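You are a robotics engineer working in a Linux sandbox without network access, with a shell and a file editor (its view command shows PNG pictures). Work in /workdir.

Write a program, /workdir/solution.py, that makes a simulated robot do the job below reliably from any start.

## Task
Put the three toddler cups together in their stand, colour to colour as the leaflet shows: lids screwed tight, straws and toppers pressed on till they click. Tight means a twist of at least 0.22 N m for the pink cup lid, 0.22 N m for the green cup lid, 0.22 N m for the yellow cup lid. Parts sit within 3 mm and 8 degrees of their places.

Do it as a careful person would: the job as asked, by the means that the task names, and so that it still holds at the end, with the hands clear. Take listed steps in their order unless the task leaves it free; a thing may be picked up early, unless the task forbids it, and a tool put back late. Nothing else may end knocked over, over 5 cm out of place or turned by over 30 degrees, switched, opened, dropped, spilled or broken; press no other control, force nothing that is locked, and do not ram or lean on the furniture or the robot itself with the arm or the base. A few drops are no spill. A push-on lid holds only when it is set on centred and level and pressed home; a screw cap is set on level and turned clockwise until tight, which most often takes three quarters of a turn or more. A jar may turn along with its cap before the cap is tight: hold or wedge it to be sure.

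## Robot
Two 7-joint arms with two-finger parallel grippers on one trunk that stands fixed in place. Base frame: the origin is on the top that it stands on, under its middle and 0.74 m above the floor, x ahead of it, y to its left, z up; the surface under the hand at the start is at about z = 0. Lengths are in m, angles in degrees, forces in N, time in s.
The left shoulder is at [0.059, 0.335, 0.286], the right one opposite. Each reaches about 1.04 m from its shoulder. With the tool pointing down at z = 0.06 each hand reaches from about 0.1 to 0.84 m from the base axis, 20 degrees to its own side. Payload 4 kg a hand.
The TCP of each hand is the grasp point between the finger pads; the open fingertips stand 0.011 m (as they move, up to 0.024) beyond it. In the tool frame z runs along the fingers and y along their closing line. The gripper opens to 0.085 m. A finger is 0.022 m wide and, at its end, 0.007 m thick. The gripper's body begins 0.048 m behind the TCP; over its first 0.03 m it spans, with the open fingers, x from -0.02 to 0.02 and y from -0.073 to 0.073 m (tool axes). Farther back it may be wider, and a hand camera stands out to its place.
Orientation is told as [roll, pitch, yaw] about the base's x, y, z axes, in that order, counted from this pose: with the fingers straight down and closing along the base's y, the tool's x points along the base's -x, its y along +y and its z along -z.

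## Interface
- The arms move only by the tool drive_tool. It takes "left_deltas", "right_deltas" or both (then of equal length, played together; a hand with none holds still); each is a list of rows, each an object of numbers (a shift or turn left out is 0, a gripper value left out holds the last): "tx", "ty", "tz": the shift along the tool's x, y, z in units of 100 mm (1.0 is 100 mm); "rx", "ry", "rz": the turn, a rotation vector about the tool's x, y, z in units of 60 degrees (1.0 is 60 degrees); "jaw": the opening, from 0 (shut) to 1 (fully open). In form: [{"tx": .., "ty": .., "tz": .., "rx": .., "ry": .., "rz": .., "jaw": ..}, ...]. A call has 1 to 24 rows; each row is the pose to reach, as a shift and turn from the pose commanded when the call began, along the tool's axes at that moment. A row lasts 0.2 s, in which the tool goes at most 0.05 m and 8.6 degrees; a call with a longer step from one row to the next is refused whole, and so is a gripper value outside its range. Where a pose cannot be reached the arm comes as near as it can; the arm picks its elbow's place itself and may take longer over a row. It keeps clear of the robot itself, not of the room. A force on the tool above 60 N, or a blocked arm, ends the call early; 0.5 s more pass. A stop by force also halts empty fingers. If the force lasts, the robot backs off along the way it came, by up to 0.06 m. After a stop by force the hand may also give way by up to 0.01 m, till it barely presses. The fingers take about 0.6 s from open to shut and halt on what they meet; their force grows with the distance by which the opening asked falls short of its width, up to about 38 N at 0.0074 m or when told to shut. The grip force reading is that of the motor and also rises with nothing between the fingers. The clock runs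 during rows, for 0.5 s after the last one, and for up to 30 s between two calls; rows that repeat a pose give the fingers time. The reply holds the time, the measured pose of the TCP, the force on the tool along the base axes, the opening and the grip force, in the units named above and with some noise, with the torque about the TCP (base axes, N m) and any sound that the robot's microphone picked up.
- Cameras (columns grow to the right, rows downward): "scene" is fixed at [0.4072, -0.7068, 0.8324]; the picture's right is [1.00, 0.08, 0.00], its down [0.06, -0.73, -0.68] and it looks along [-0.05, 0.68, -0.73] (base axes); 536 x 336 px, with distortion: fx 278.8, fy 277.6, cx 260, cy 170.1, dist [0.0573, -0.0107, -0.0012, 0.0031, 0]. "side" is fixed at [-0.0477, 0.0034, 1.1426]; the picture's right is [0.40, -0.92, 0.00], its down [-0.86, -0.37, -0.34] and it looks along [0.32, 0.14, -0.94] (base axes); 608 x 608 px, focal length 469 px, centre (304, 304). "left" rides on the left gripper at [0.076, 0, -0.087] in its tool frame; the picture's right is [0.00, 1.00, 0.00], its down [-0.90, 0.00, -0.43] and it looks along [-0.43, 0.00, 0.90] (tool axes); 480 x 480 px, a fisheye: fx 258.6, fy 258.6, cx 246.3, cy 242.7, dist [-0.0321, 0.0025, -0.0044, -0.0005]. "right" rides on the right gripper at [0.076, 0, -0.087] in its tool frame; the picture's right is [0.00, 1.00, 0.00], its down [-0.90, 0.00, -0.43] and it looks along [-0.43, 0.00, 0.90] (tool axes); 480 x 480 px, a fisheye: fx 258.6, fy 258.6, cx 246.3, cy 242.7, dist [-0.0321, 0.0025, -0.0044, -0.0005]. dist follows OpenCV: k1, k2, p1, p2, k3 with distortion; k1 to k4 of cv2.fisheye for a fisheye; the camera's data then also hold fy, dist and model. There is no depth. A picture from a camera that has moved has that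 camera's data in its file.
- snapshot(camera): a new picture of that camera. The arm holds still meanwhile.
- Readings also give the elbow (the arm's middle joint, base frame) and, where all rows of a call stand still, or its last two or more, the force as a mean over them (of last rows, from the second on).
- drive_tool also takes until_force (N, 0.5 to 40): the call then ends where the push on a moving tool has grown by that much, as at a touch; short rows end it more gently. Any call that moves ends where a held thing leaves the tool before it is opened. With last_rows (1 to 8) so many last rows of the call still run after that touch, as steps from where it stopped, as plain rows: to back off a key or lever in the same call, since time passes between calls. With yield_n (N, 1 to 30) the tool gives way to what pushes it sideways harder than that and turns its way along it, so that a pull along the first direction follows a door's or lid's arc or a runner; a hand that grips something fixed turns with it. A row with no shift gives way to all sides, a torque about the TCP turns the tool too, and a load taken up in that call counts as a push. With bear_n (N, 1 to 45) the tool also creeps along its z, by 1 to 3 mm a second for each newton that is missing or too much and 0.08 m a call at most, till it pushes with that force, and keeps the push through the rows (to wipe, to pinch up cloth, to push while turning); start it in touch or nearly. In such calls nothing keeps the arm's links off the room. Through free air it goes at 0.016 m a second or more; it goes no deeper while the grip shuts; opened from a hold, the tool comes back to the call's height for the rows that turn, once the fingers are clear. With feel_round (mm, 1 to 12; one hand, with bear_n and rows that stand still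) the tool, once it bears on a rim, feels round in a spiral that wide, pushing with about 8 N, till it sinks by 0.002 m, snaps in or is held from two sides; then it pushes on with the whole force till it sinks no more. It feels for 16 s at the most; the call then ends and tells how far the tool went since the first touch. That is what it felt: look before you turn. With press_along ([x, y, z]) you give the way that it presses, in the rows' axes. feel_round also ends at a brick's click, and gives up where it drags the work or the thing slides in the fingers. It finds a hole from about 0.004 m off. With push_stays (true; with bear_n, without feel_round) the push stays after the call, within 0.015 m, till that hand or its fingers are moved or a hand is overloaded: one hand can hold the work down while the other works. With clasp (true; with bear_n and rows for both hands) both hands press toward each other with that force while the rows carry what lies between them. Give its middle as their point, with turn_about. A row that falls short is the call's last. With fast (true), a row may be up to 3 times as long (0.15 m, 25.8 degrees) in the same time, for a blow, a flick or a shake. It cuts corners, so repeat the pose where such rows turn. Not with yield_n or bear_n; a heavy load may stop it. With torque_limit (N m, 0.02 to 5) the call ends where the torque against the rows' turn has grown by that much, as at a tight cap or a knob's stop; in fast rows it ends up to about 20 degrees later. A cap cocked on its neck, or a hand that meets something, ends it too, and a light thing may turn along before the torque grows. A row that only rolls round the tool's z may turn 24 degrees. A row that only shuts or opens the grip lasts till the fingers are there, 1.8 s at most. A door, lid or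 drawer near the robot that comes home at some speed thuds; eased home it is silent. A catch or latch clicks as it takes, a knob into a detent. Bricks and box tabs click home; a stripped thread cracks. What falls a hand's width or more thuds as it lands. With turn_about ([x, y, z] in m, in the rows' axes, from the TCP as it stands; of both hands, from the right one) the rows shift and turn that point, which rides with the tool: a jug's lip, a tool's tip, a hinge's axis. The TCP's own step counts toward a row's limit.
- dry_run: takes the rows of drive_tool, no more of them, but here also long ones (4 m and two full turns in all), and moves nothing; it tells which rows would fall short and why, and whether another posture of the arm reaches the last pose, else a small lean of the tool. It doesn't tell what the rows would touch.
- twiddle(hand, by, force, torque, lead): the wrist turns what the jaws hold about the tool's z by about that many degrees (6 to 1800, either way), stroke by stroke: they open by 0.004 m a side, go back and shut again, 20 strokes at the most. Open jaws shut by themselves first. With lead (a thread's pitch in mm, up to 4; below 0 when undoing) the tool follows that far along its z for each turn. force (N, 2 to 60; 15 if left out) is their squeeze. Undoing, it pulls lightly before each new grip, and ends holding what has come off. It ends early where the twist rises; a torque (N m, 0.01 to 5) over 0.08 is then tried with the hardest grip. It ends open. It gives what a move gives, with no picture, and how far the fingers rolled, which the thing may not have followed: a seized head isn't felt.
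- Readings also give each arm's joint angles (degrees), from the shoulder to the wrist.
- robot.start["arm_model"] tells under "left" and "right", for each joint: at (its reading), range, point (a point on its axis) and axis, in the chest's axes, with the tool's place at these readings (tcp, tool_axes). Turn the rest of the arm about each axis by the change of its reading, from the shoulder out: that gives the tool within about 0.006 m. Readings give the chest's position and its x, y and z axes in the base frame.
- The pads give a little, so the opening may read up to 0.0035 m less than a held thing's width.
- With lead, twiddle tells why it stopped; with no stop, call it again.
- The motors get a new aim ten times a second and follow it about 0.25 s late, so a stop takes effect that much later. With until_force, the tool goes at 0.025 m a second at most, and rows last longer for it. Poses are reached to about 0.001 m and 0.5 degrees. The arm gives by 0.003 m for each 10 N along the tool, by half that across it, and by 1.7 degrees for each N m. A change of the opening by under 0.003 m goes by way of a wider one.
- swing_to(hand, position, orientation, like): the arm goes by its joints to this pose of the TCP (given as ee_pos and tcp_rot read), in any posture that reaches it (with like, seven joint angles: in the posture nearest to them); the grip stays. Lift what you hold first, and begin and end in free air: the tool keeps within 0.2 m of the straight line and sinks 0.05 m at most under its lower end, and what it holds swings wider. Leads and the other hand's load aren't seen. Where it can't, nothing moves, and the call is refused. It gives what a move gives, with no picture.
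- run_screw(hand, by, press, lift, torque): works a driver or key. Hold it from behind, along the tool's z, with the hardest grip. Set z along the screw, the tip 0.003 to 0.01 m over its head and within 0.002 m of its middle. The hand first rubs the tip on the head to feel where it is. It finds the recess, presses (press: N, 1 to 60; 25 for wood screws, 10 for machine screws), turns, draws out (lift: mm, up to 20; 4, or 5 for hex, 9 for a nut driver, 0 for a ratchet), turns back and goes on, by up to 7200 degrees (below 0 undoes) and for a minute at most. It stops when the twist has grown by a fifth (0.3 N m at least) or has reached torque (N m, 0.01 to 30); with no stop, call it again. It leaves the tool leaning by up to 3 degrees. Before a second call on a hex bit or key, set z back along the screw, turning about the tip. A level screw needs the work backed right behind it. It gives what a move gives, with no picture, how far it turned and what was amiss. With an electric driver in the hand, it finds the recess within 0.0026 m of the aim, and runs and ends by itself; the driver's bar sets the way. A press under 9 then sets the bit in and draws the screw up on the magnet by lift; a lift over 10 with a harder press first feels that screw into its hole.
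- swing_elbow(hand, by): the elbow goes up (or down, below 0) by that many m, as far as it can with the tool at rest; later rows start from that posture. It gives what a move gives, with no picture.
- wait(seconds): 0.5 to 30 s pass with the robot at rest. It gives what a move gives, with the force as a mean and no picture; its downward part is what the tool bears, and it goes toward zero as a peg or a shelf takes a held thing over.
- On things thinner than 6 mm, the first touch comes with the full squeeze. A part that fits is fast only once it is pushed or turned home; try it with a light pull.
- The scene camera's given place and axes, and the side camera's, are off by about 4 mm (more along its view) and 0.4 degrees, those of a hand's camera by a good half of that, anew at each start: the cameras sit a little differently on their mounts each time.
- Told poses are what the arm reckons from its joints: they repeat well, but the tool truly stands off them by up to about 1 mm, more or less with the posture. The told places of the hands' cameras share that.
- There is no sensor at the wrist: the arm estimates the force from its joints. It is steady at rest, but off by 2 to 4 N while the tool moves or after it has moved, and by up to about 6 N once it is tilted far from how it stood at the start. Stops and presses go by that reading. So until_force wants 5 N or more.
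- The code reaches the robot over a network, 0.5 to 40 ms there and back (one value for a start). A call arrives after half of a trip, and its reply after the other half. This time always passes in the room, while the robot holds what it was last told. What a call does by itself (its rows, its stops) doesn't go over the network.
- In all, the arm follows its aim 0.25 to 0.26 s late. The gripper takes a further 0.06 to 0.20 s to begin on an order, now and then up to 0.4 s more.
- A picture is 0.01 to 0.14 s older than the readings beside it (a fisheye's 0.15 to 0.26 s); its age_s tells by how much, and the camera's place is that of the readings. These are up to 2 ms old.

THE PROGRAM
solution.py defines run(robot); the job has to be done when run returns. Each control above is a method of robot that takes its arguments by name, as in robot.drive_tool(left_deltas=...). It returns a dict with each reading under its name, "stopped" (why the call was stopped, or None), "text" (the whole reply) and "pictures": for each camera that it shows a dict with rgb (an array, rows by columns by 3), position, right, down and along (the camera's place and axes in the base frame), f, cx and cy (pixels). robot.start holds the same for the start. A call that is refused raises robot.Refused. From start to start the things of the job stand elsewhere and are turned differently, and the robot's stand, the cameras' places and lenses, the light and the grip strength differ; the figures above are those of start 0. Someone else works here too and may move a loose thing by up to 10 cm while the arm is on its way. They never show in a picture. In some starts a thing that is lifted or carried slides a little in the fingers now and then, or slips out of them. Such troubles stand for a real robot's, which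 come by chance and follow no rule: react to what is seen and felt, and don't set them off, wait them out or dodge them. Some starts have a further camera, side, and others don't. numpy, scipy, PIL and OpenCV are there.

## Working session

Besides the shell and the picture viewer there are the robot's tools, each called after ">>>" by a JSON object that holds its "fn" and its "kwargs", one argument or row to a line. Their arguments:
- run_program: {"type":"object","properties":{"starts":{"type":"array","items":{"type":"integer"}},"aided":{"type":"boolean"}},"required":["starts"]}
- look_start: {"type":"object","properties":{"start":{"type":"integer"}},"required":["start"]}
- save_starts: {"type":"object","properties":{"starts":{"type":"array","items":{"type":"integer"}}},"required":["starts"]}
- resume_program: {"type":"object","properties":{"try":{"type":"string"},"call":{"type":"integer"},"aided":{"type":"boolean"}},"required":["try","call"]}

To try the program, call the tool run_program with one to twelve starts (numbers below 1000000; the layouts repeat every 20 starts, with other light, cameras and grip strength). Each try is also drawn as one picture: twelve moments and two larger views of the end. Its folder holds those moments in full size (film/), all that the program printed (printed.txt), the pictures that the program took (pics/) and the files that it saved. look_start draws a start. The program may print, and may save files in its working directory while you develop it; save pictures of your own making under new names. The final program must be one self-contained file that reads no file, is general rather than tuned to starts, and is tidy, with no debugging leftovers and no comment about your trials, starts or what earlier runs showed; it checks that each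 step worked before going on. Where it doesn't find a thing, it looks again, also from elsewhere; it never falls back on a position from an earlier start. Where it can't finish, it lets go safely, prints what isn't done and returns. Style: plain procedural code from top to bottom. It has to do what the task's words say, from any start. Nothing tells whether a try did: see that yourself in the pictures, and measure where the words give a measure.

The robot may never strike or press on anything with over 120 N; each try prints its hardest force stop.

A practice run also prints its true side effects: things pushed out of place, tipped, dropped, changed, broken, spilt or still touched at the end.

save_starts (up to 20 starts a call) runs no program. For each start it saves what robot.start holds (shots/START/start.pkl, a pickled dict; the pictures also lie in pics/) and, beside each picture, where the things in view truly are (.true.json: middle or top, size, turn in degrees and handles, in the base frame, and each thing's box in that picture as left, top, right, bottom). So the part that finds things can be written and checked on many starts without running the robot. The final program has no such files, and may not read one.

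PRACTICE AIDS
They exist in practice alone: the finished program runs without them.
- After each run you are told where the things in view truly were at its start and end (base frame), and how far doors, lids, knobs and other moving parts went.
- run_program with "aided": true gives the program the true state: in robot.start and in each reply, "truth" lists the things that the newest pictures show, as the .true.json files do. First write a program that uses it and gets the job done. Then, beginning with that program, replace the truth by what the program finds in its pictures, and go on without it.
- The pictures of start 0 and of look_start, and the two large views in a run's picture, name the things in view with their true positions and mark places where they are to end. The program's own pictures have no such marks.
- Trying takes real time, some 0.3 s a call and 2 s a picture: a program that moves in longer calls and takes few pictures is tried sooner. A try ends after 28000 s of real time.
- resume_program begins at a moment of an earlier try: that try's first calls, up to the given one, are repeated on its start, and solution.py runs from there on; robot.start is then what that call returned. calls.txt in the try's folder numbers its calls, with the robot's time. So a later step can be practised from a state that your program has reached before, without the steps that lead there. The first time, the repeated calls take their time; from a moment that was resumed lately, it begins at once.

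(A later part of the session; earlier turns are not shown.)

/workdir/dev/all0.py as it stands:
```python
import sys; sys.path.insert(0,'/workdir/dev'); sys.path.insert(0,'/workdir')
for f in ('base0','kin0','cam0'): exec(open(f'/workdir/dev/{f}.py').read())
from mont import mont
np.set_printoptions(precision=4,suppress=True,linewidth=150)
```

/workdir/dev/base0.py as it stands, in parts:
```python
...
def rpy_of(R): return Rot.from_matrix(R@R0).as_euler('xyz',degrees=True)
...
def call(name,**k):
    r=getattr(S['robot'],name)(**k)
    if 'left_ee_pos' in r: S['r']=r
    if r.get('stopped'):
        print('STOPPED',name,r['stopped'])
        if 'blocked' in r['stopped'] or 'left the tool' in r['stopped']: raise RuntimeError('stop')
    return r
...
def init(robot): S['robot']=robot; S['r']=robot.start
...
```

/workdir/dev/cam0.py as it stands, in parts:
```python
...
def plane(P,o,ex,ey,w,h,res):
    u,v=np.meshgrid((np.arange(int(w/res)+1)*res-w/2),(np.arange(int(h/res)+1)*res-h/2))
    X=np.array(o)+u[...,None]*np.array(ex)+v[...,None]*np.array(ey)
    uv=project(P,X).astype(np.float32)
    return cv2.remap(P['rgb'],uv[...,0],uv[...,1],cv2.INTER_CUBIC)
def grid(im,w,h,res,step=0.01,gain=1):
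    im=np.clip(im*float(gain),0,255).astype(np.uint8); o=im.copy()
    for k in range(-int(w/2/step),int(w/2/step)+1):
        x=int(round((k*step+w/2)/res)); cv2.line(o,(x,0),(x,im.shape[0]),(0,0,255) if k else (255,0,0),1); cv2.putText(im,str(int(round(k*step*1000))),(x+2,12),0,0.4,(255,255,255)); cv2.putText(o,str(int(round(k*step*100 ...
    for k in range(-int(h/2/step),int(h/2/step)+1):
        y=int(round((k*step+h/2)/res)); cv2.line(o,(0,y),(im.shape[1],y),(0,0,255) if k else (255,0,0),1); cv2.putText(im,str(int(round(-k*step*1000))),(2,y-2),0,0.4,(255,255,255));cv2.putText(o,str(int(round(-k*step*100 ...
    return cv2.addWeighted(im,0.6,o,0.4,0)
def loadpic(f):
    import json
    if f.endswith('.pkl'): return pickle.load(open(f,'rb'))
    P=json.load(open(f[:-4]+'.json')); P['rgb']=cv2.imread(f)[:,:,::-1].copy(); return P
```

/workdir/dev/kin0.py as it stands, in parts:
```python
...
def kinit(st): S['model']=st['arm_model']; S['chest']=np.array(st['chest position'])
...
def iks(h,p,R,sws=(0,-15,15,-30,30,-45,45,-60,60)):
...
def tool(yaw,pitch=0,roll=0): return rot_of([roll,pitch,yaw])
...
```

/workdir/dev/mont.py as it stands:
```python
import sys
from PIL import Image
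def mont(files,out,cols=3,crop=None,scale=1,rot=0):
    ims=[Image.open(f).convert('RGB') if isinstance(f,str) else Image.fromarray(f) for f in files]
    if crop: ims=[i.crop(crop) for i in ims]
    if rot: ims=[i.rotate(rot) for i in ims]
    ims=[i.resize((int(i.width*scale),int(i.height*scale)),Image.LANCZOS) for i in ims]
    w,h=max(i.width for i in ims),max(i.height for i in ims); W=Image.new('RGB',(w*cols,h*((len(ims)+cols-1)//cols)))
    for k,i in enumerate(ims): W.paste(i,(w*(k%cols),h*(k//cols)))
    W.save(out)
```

>>> {"fn": "resume_program", "kwargs": {
  "try": "009_start28",
  "call": 231,
  "aided": true
}}

```text
start 28: the program crashed; ended at 340 s after 86 calls; force stops 0; side effects: none; picture: runs/010_start28/film.png
truly, at the start (base frame, m): bamboo cup stand middle [0.311, 0.153, 0.013], turned -87.0 degrees; pink cup boot middle [0.188, 0.263, 0.017], turned 55.0 degrees; pink toddler cup middle [0.373, 0.44, 0.052], turned 41.0 degrees; straw seal middle [0.482, -0.222, 0.019], turned 155.0 degrees; green cup boot middle [0.271, 0.429, 0.021], turned 103.0 degrees; green toddler cup middle [0.402, 0.574, 0.052], turned -160.0 degrees; straw seal middle [0.413, -0.215, 0.053], turned -90.0 degrees; yellow cup boot middle [0.3, 0.57, 0.021], turned -19.0 degrees; yellow toddler cup middle [0.538, 0.606, 0.048], turned 73.0 degrees; straw seal middle [0.173, -0.209, 0.019], turned 155.0 degrees; pink cup lid middle [0.075, -0.227, 0.019], turned -129.0 degrees; pink drinking straw middle [0.083, -0.054, 0.026], turned -104.0 degrees; rabbit topper middle [0.178, 0.465, 0.032], turned 47.0 degrees; green cup lid middle [0.358, -0.138, 0.023], turned -19.0 degrees; green drinking straw middle [0.314, -0.375, 0.026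], turned 128.0 degrees; frog topper middle [0.521, 0.483, 0.022], turned -59.0 degrees
truly, at the end (base frame, m): bamboo cup stand middle [0.311, 0.153, 0.013], turned -87.0 degrees; pink cup boot middle [0.188, 0.263, 0.017], turned 55.0 degrees; pink toddler cup middle [0.373, 0.44, 0.052], turned 42.0 degrees; straw seal middle [0.481, -0.222, 0.019], turned 155.0 degrees; green cup boot middle [0.271, 0.429, 0.021], turned 103.0 degrees; green toddler cup middle [0.317, 0.153, 0.066], turned 64.0 degrees; yellow cup boot middle [0.317, 0.154, 0.032], turned 6.0 degrees; yellow toddler cup middle [0.538, 0.606, 0.048], turned 73.0 degrees; straw seal middle [0.173, -0.21, 0.019], turned 155.0 degrees; pink cup lid middle [0.075, -0.227, 0.019], turned -129.0 degrees; pink drinking straw middle [0.083, -0.054, 0.026], turned -104.0 degrees; rabbit topper middle [0.178, 0.465, 0.032], turned 48.0 degrees; green cup lid middle [0.317, 0.153, 0.12], turned -19.0 degrees; green drinking straw middle [0.318, 0.153, 0.156], turned 129.0 degrees; frog topper middle [0.318, 0.153, 0.189], turned -58.0 degrees; yellow cup lid middle [0.264, -0.22, 0.023], turned 24.0 degrees
n drinking straw [0.317, 0.155, 0.155] 128.0 0 [0.129, 0.181]
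grip frog
left 311.1 [0.5211, 0.4835, 0.0306] [0.2, 0.3, -90.0] F [0.2, 0.7, -0.6] T [0.04, -0.03, -0.02] w 0.0268 23.8 [-17.8, 43.9, 0.9, 98.3, -0.6, 37.5, -71.0]
  z 0.2140 [0.3173, 0.1551, 0.2138] [-0.5  0.3  0.5] []
  z 0.2120 [0.317, 0.1551, 0.2116] [-0.7  0.6  0.8] []
  z 0.2100 [0.3169, 0.1551, 0.2094] [-0.7  0.3  1. ] []
  z 0.2080 [0.317, 0.155, 0.2079] [-0.4 -0.2  1.2] []
  z 0.2060 [0.3169, 0.1551, 0.2058] [-0.9 -0.7  1.3] []
  z 0.2040 [0.317, 0.1553, 0.2037] [-0.5 -0.7  1.1] []
  z 0.2020 [0.3173, 0.1549, 0.2023] [-0.4 -0.8  1. ] []
  z 0.2000 [0.3173, 0.1551, 0.2] [-0.5 -0.8  0.8] []
  z 0.1980 [0.3167, 0.1552, 0.1976] [ 0.1 -0.6  0.1] ['heard: snap']
  z 0.1960 [0.3167, 0.1548, 0.1969] [-1.1 -0.9  3.2] []
  z 0.1940 [0.3169, 0.1546, 0.1969] [-1.6 -0.4  7.4] []
  z 0.1920 [0.3172, 0.1539, 0.1969] [-2.6 -0.2 12.5] []
  z 0.1900 [0.3171, 0.1539, 0.1968] [-2.2 -0.2 16.8] []
  z 0.1880 [0.3176, 0.1535, 0.1967] [-2.7  0.2 21.2] []
  z 0.1860 [0.3182, 0.1535, 0.196] [-2.9 -0.4 22.7] ['heard: pop']
  z 0.1840 [0.3181, 0.1531, 0.1948] [-3.6  0.1 25.6] []
   TRUE green drinking straw [0.318, 0.153, 0.154] 129.0 1 [0.128, 0.18]
   TRUE frog topper [0.318, 0.152, 0.188] -58.0 1 [0.166, 0.209]
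   TRUE green drinking straw [0.318, 0.153, 0.156] 129.0 0 [0.13, 0.182]
   TRUE frog topper [0.318, 0.153, 0.189] -58.0 0 [0.168, 0.211]
Traceback (most recent call last):
  File "solution.py", line 118, in run
    lowview(h,[0.188,0.263],0.10,130,'boot_side',0.0)
    ~~~~~~~^^^^^^^^^^^^^^^^^^^^^^^^^^^^^^^^^^^^^^^^^^
  File "solution.py", line 105, in lowview
    swing(h,p-R[:,2]*0.05+[0,0,0.33-z],R); move(h,p,R,jaw=1); snap(h,name); move(h,p-R[:,2]*0.05+[0,0,0.33-z],R)
    ~~~~~^^^^^^^^^^^^^^^^^^^^^^^^^^^^^^^^
  File "solution.py", line 73, in swing
    return call('swing_to',hand=h,position=[float(x) for x in p],orientation=[float(x) for x in rpy_of(R)],like=[float(x) for x in q])
  File "solution.py", line 9, in call
    r=getattr(S['robot'],name)(**k)
Refused: it found no way there; nothing moved
```

```bash
cd /workdir; d=$(ls -d runs/* | tail -1); echo $d; head -c 1500 $d/printed.txt
```

```text
runs/010_start28
grip straw
right 267.2 [0.3143, -0.3744, 0.0477] [0.1, -0.3, -90.1] F [0.2, -3.6, -1.4] T [0.47, 0.03, -0.06] w 0.008 23.9 [140.8, -30.1, 147.6, 141.7, 53.8, 19.8, 48.3]
  z 0.1880 [0.3175, 0.1547, 0.1875] [-2.  -0.7  1.2] []
  z 0.1860 [0.3174, 0.1547, 0.1863] [-2.4  0.5  0.9] []
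  z 0.1840 [0.3174, 0.1548, 0.1837] [-2.6  0.3  0. ] []
  z 0.1820 [0.3173, 0.155, 0.1827] [-2.4  0.1  0.9] []
  z 0.1800 [0.3172, 0.1552, 0.1798] [-2.1  1.   0.5] []
  z 0.1780 [0.3173, 0.1552, 0.178] [-1.8  0.3  1.6] []
  z 0.1760 [0.3172, 0.1552, 0.1775] [-1.7 -0.3  2.9] []
  z 0.1740 [0.3172, 0.1555, 0.1763] [-1.8 -1.   3.6] ['heard: snap']
  z 0.1720 [0.3172, 0.1553, 0.1762] [-1.7 -0.7  6.8] []
  z 0.1700 [0.3172, 0.1555, 0.1762] [-2.2 -1.1 11.5] []
  z 0.1680 [0.3172, 0.1557, 0.1761] [-1.9 -0.9 14.6] []
  z 0.1660 [0.3173, 0.1559, 0.1761] [-2.  -2.1 17.6] []
  z 0.1640 [0.3174, 0.1561, 0.176] [-2.5 -3.5 19.8] []
  z 0.1620 [0.3174, 0.1564, 0.176] [-4.4 -3.8 23.7] []
  z 0.1600 [0.3174, 0.1568, 0.1761] [-4.9 -2.8 27. ] []
   TRUE green cup lid [0.318, 0.156, 0.12] -20.0 1 [0.101, 0.139]
   TRUE green drinking straw [0.318, 0.156, 0.155] 128.0 1 [0.129, 0.181]
   TRUE green cup lid [0.317, 0.155, 0.12] -20.0 0 [0.101, 0.138]
   TRUE green drinking straw [0.317, 0.155, 0.155] 128.0 0 [0.129, 0.181]
grip frog
left 311.1 [0.5211, 0.4835, 0.0306] [0.2, 0.3, -90.0] F [0.2, 0.7, -0.6] T [0.04, -0.03, -0.02] w 0.0268 23.8 [-17.8, 43.9, 0.9, 98.3, -0.6, 37.5, -71.0]
  z 0.2140 [0.3173, 0.1551, 0.2138] [
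```

```bash
cd /workdir; python3 - <<'E'
exec(open('dev/all0.py').read())
d='runs/010_start28/'
ims=[]
for n,p in (('straw_side',[0.314,-0.375,0.03]),('straw_on',[0.317,0.155,0.15]),('frog_on',[0.318,0.153,0.18])):
    P=loadpic(d+n+'.pkl'); p=np.array(p)
    v=p-P['position']; v[2]=0; v/=np.linalg.norm(v); print(n,p,P['position'])
    ims.append(grid(plane(P,p,np.cross(v,[0,0,1]),[0,0,-1],0.06,0.08,0.00013),0.06,0.08,0.00013,step=0.005,gain=1.3))
mont(ims,'v/a.png',3)
mont([d+f+'.png' for f in 'straw_held straw_over frog_held frog_over'.split()]+['runs/005_start28/'+f+'.png' for f in 'boot_over cup_in seal_in lid_over'.split()],'v/b.png',4,crop=(100,60,380,380),scale=1.2)
E
```

```text
straw_side [ 0.314 -0.375  0.03 ] [ 0.3155 -0.2628  0.0624]
straw_on [0.317 0.155 0.15 ] [0.3178 0.2851 0.1888]
frog_on [0.318 0.153 0.18 ] [0.3186 0.2855 0.2284]
```

View /workdir/v/a.png

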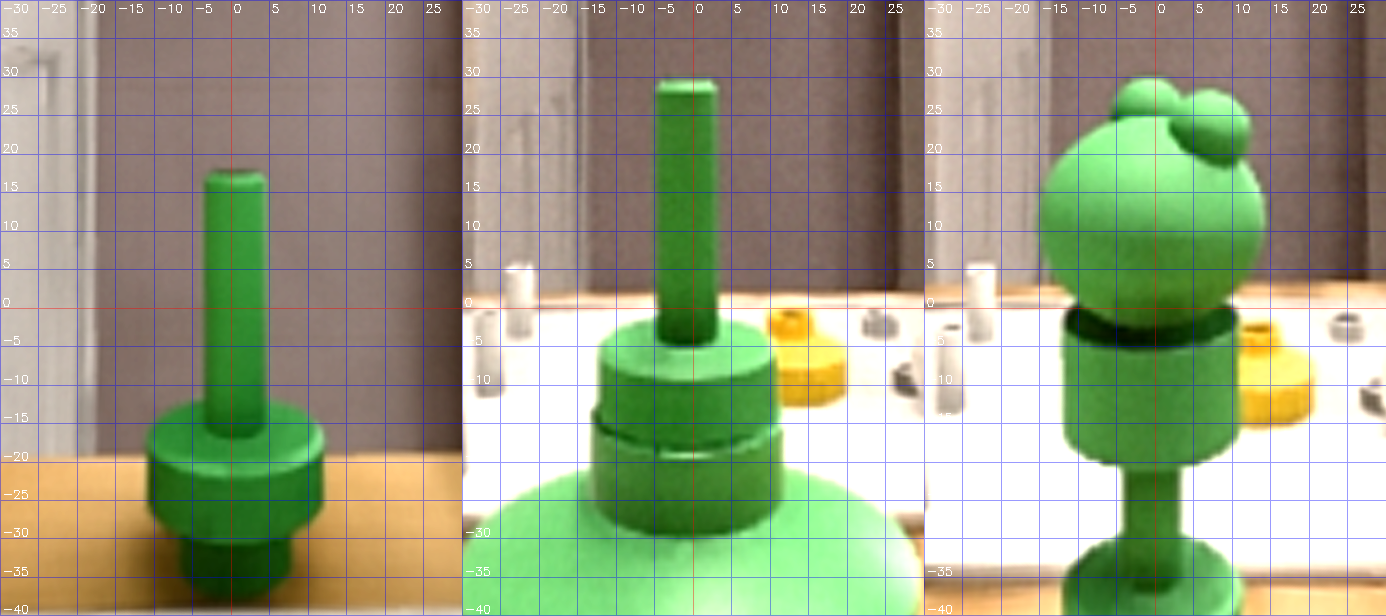

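View /workdir/v/b.png

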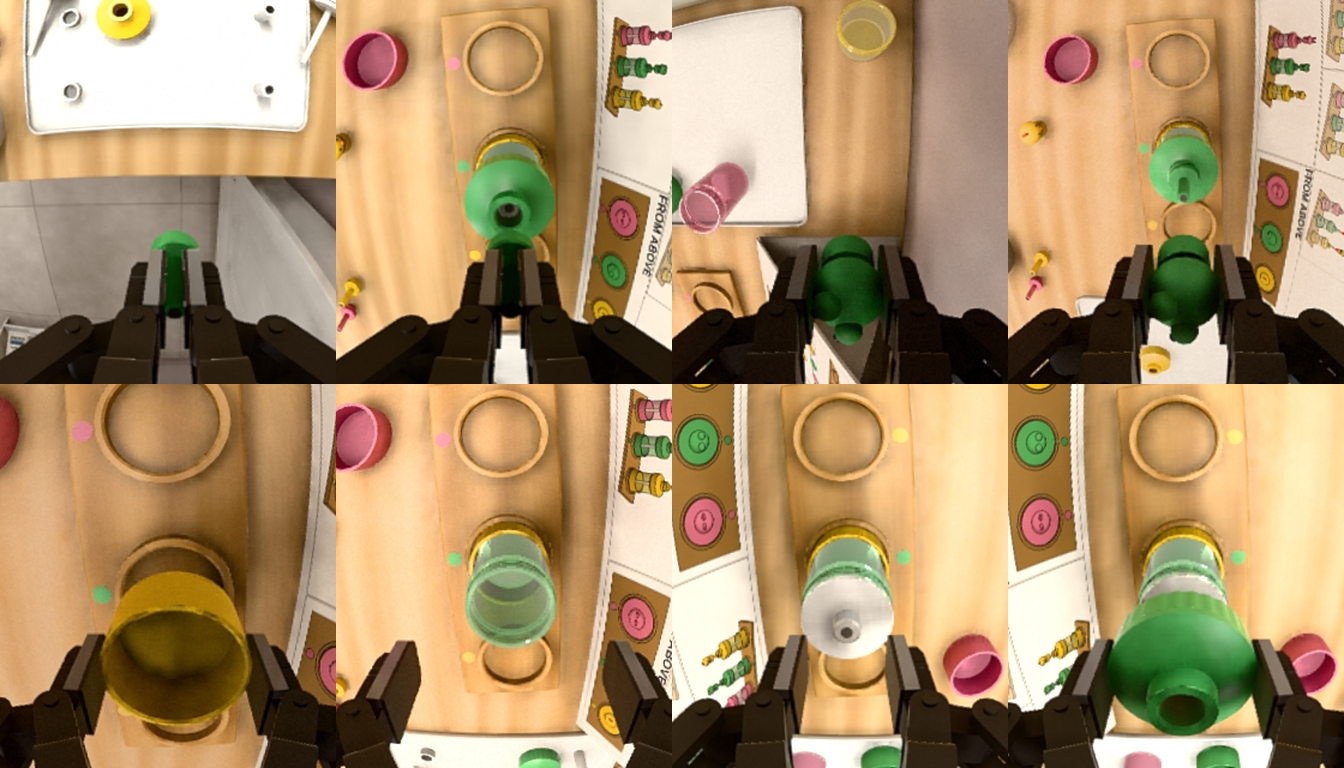

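```bash
cd /workdir
cat > dev/exp4.py <<'E'
def run(robot):
    init(robot); kinit(robot.start); out=[]; truth={}
    def shot(h):
        r=call('snapshot',camera=h); P=dict(r['pictures'][h]); P['read']={k:v for k,v in r.items() if k.startswith(('left_','right_'))}; P['hand']=h; out.append(P)
        for t in r['truth']: truth[(t['name'],round(t['centre'][0],2),round(t['centre'][1],2))]=t
    def sw(h,p,R):
        q=[x for x in iks(h,p,R,sws=(0,))]
        if not q or abs(q[0][2])>90:
            sg=1 if h=='left' else -1; j1=-sg*np.degrees(np.arctan2(p[1]-0.33*sg,p[0]-0.06)); q=[np.array([j1,-10,0,115,0,75,0])]
        call('swing_to',hand=h,position=[float(x) for x in p],orientation=[float(x) for x in rpy_of(R)],like=[float(x) for x in q[0]])
    t=time.time()
    sw('right',[0.39,-0.42,0.3],tool(180))
    for x,y in ((0.39,0.52),(0.39,0.30),(0.39,0.09),(0.25,0.09),(0.27,0.30),(0.25,0.52)):
        sw('left',[x,y,0.27],tool(180)); shot('left')
    for x,y in ((0.39,-0.42),(0.39,-0.26),(0.39,-0.08),(0.25,-0.08),(0.27,-0.26),(0.27,-0.42)):
        sw('right',[x,y,0.27],tool(180)); shot('right')
    st=[t for t in truth.values() if 'stand' in t['name']][0]; c=st['centre']
    for yaw in (-60,-180,60+0):
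        sw('right',[c[0]-0.02,c[1],0.18],tool(yaw)); shot('right')
    pickle.dump(dict(pics=out,truth=list(truth.values()),start={k:v for k,v in robot.start.items()}),open('survey.pkl','wb'))
    print(time.time()-t)
E
cat dev/base0.py dev/kin0.py dev/exp4.py > solution.py
```

```text
(no output)
```

>>> {"fn": "run_program", "kwargs": {
  "starts": [100,105],
  "aided": true
}}

```text
start 100: the program ran to its end; ended at 62 s after 31 calls; force stops 0; side effects: none; picture: runs/011_start100/film.png
truly, at the start (base frame, m): bamboo cup stand middle [0.351, 0.143, 0.013], turned -77.0 degrees; pink cup boot middle [0.248, 0.377, 0.021], turned 39.0 degrees; pink toddler cup middle [0.14, 0.262, 0.048], turned -19.0 degrees; straw seal middle [0.358, -0.394, 0.017], turned 155.0 degrees; green cup boot middle [0.25, 0.545, 0.021], turned -5.0 degrees; green toddler cup middle [0.338, 0.544, 0.052], turned -34.0 degrees; straw seal middle [0.185, -0.311, 0.018], turned -32.0 degrees; yellow cup boot middle [0.146, 0.505, 0.017], turned 26.0 degrees; yellow toddler cup middle [0.458, 0.453, 0.052], turned -109.0 degrees; straw seal middle [0.577, -0.328, 0.015], turned 180.0 degrees; pink cup lid middle [0.329, -0.257, 0.023], turned 43.0 degrees; pink drinking straw middle [0.583, -0.241, 0.026], turned 148.0 degrees; rabbit topper middle [0.464, 0.585, 0.032], turned 68.0 degrees; green cup lid middle [0.373, -0.101, 0.019], turned 76.0 degrees; green drinking straw middle [0.293, -0.348, 0.03], turned 134.0 degrees; frog topper middle [0.402, 0.571, 0.026], turned -178.0 degrees
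truly, at the end (base frame, m): bamboo cup stand middle [0.351, 0.143, 0.013], turned -77.0 degrees; pink cup boot middle [0.248, 0.377, 0.021], turned 39.0 degrees; pink toddler cup middle [0.14, 0.262, 0.048], turned -19.0 degrees; straw seal middle [0.358, -0.394, 0.017], turned 155.0 degrees; green cup boot middle [0.25, 0.545, 0.021], turned -5.0 degrees; green toddler cup middle [0.338, 0.544, 0.052], turned -34.0 degrees; straw seal middle [0.185, -0.311, 0.018], turned -32.0 degrees; yellow cup boot middle [0.146, 0.505, 0.017], turned 26.0 degrees; yellow toddler cup middle [0.458, 0.453, 0.052], turned -109.0 degrees; straw seal middle [0.577, -0.328, 0.015], turned 180.0 degrees; pink cup lid middle [0.329, -0.257, 0.023], turned 43.0 degrees; pink drinking straw middle [0.583, -0.241, 0.026], turned 148.0 degrees; rabbit topper middle [0.464, 0.585, 0.032], turned 68.0 degrees; green cup lid middle [0.373, -0.101, 0.019], turned 76.0 degrees; green drinking straw middle [0.293, -0.348, 0.03], turned 134.0 degrees; frog topper middle [0.402, 0.571, 0.026], turned -178.0 degrees
76.95022487640381

start 105: the program crashed; ended at 49 s after 30 calls; force stops 0; side effects: none; picture: runs/011_start105/film.png
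truly, at the start (base frame, m): bamboo cup stand middle [0.273, -0.05, 0.013], turned -90.0 degrees; pink cup boot middle [0.518, 0.278, 0.017], turned 158.0 degrees; pink toddler cup middle [0.214, 0.407, 0.052], turned 15.0 degrees; straw seal middle [0.481, -0.308, 0.02], turned 61.0 degrees; green cup boot middle [0.407, 0.326, 0.021], turned 112.0 degrees; green toddler cup middle [0.32, 0.334, 0.052], turned -136.0 degrees; straw seal middle [0.275, -0.535, 0.022], turned -123.0 degrees; yellow cup boot middle [0.151, 0.137, 0.017], turned -13.0 degrees; yellow toddler cup middle [0.545, 0.378, 0.048], turned 10.0 degrees; straw seal middle [0.193, -0.581, 0.015], turned -94.0 degrees; pink cup lid middle [0.058, -0.234, 0.019], turned -113.0 degrees; pink drinking straw middle [0.457, -0.459, 0.03], turned 35.0 degrees; rabbit topper middle [0.3, 0.14, 0.028], turned 29.0 degrees; green cup lid middle [0.158, -0.085, 0.019], turned 160.0 degrees; green drinking straw middle [0.159, -0.368, 0.03], turned -41.0 degrees; frog topper middle [0.108, 0.067, 0.022], turned -114.0 degrees
truly, at the end (base frame, m): bamboo cup stand middle [0.273, -0.05, 0.013], turned -90.0 degrees; pink cup boot middle [0.518, 0.278, 0.017], turned 158.0 degrees; pink toddler cup middle [0.214, 0.407, 0.052], turned 15.0 degrees; straw seal middle [0.481, -0.308, 0.02], turned 61.0 degrees; green cup boot middle [0.407, 0.326, 0.021], turned 112.0 degrees; green toddler cup middle [0.32, 0.334, 0.052], turned -136.0 degrees; straw seal middle [0.275, -0.535, 0.022], turned -123.0 degrees; yellow cup boot middle [0.151, 0.137, 0.017], turned -13.0 degrees; yellow toddler cup middle [0.545, 0.378, 0.048], turned 10.0 degrees; straw seal middle [0.193, -0.581, 0.015], turned -94.0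 degrees; pink cup lid middle [0.058, -0.234, 0.019], turned -113.0 degrees; pink drinking straw middle [0.457, -0.459, 0.03], turned 35.0 degrees; rabbit topper middle [0.3, 0.14, 0.028], turned 29.0 degrees; green cup lid middle [0.158, -0.085, 0.019], turned 160.0 degrees; green drinking straw middle [0.159, -0.368, 0.03], turned -41.0 degrees; frog topper middle [0.108, 0.067, 0.022], turned -114.0 degrees
Traceback (most recent call last):
  File "solution.py", line 98, in run
    sw('right',[c[0]-0.02,c[1],0.18],tool(yaw)); shot('right')
    ~~^^^^^^^^^^^^^^^^^^^^^^^^^^^^^^^^^^^^^^^^^
  File "solution.py", line 89, in sw
    call('swing_to',hand=h,position=[float(x) for x in p],orientation=[float(x) for x in rpy_of(R)],like=[float(x) for x in q[0]])
    ~~~~^^^^^^^^^^^^^^^^^^^^^^^^^^^^^^^^^^^^^^^^^^^^^^^^^^^^^^^^^^^^^^^^^^^^^^^^^^^^^^^^^^^^^^^^^^^^^^^^^^^^^^^^^^^^^^^^^^^^^^^^^^
  File "solution.py", line 9, in call
    r=getattr(S['robot'],name)(**k)
Refused: it found no way there; nothing moved
```

```bash
cd /workdir; ls -d runs/* | tail -2
```

```text
runs/011_start100
runs/011_start105
```

```bash
cd /workdir; python3 - <<'E'
exec(open('dev/all0.py').read())
D=pickle.load(open('runs/011_start100/survey.pkl','rb'))
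mont([P['rgb'] for P in D['pics']],'v/a.png',5,scale=0.75)
for P in D['pics']: print(P['read'][P['hand']+'_joint angles'])
print(iks('right',[0.253,-0.05,0.18],tool(60),sws=(0,)),iks('right',[0.253,-0.05,0.18],tool(180),sws=(0,)))
E
```

```text
Traceback (most recent call last):
  File "<stdin>", line 4, in <module>
KeyError: 'left_joint angles'
```

View /workdir/v/a.png

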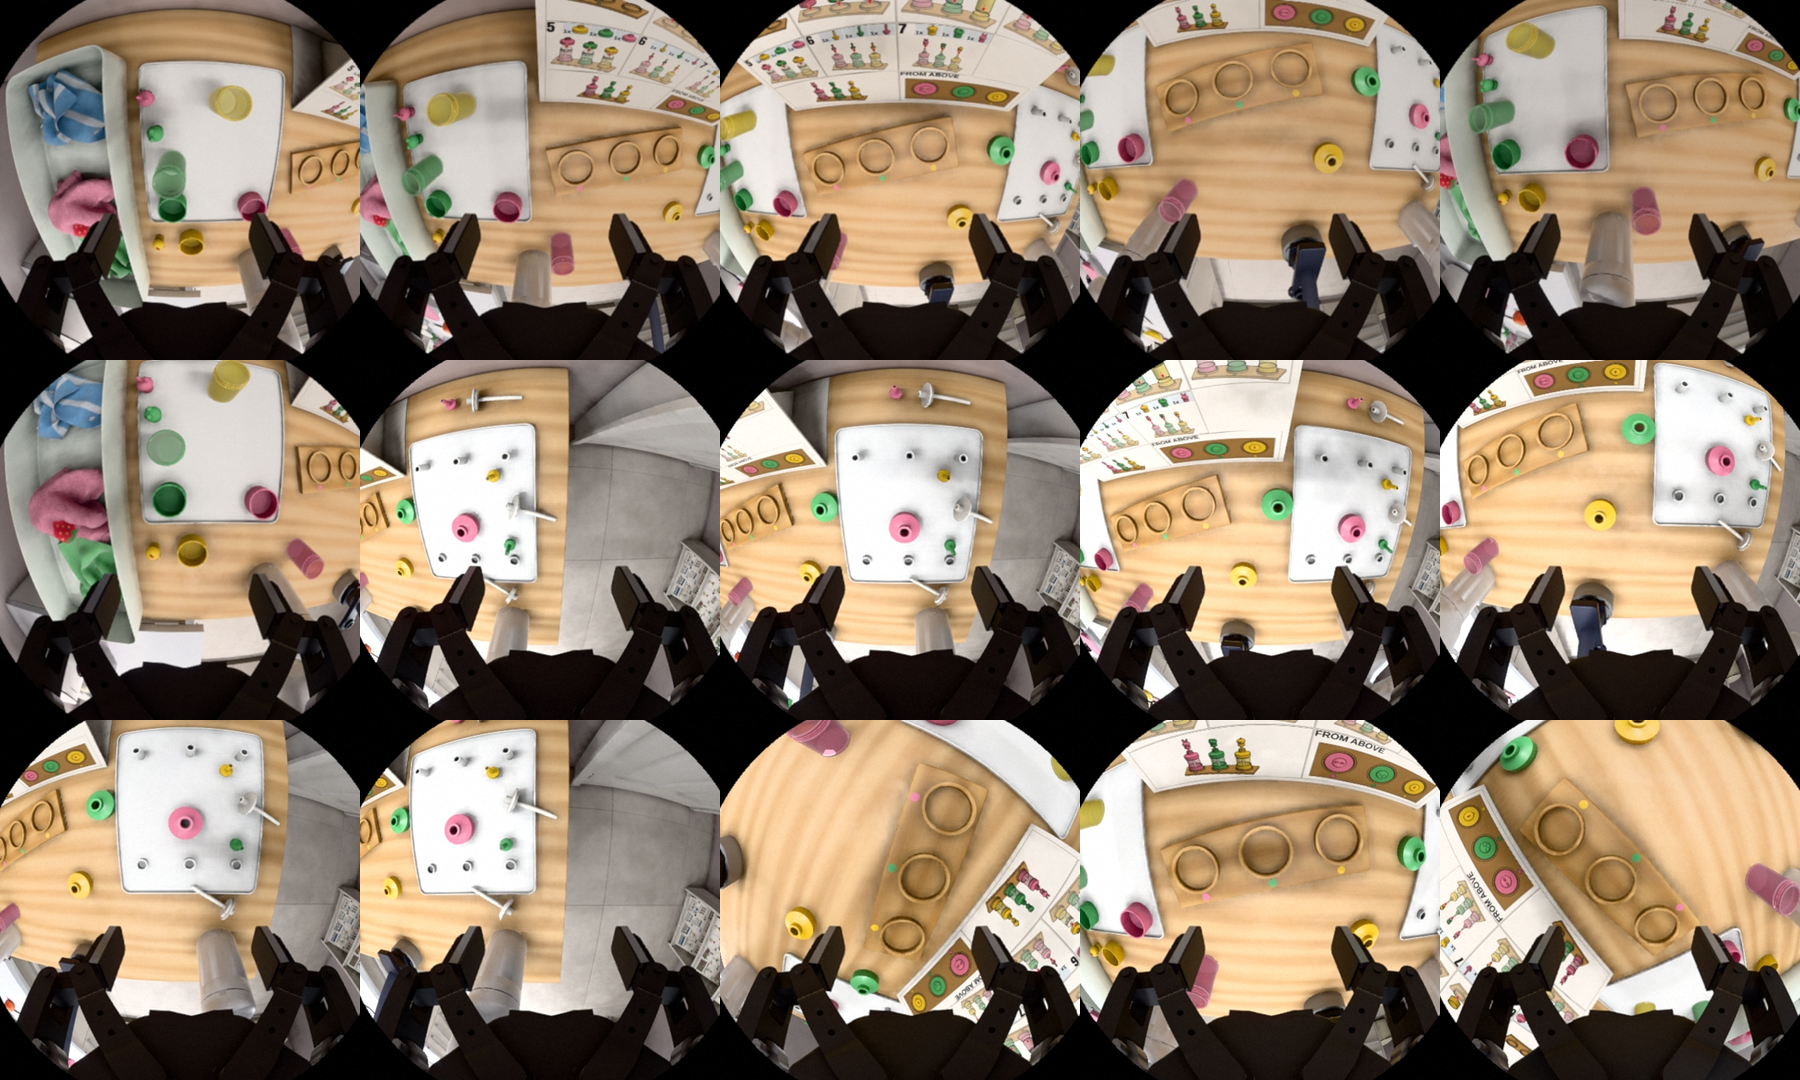

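```bash
cd /workdir; ls; ls dev runs
```

```text
dev
pics
runs
shots
solution.py
start0
truth.py
v
dev:
all0.py
base0.py
cam0.py
exp1.py
exp2.py
exp3.py
exp4.py
expc.py
kin0.py
mont.py

runs:
002_start0
003_start8
004_start8
005_start28
006_start28
007_start28
008_start28
009_start28
010_start28
011_start100
011_start105
```

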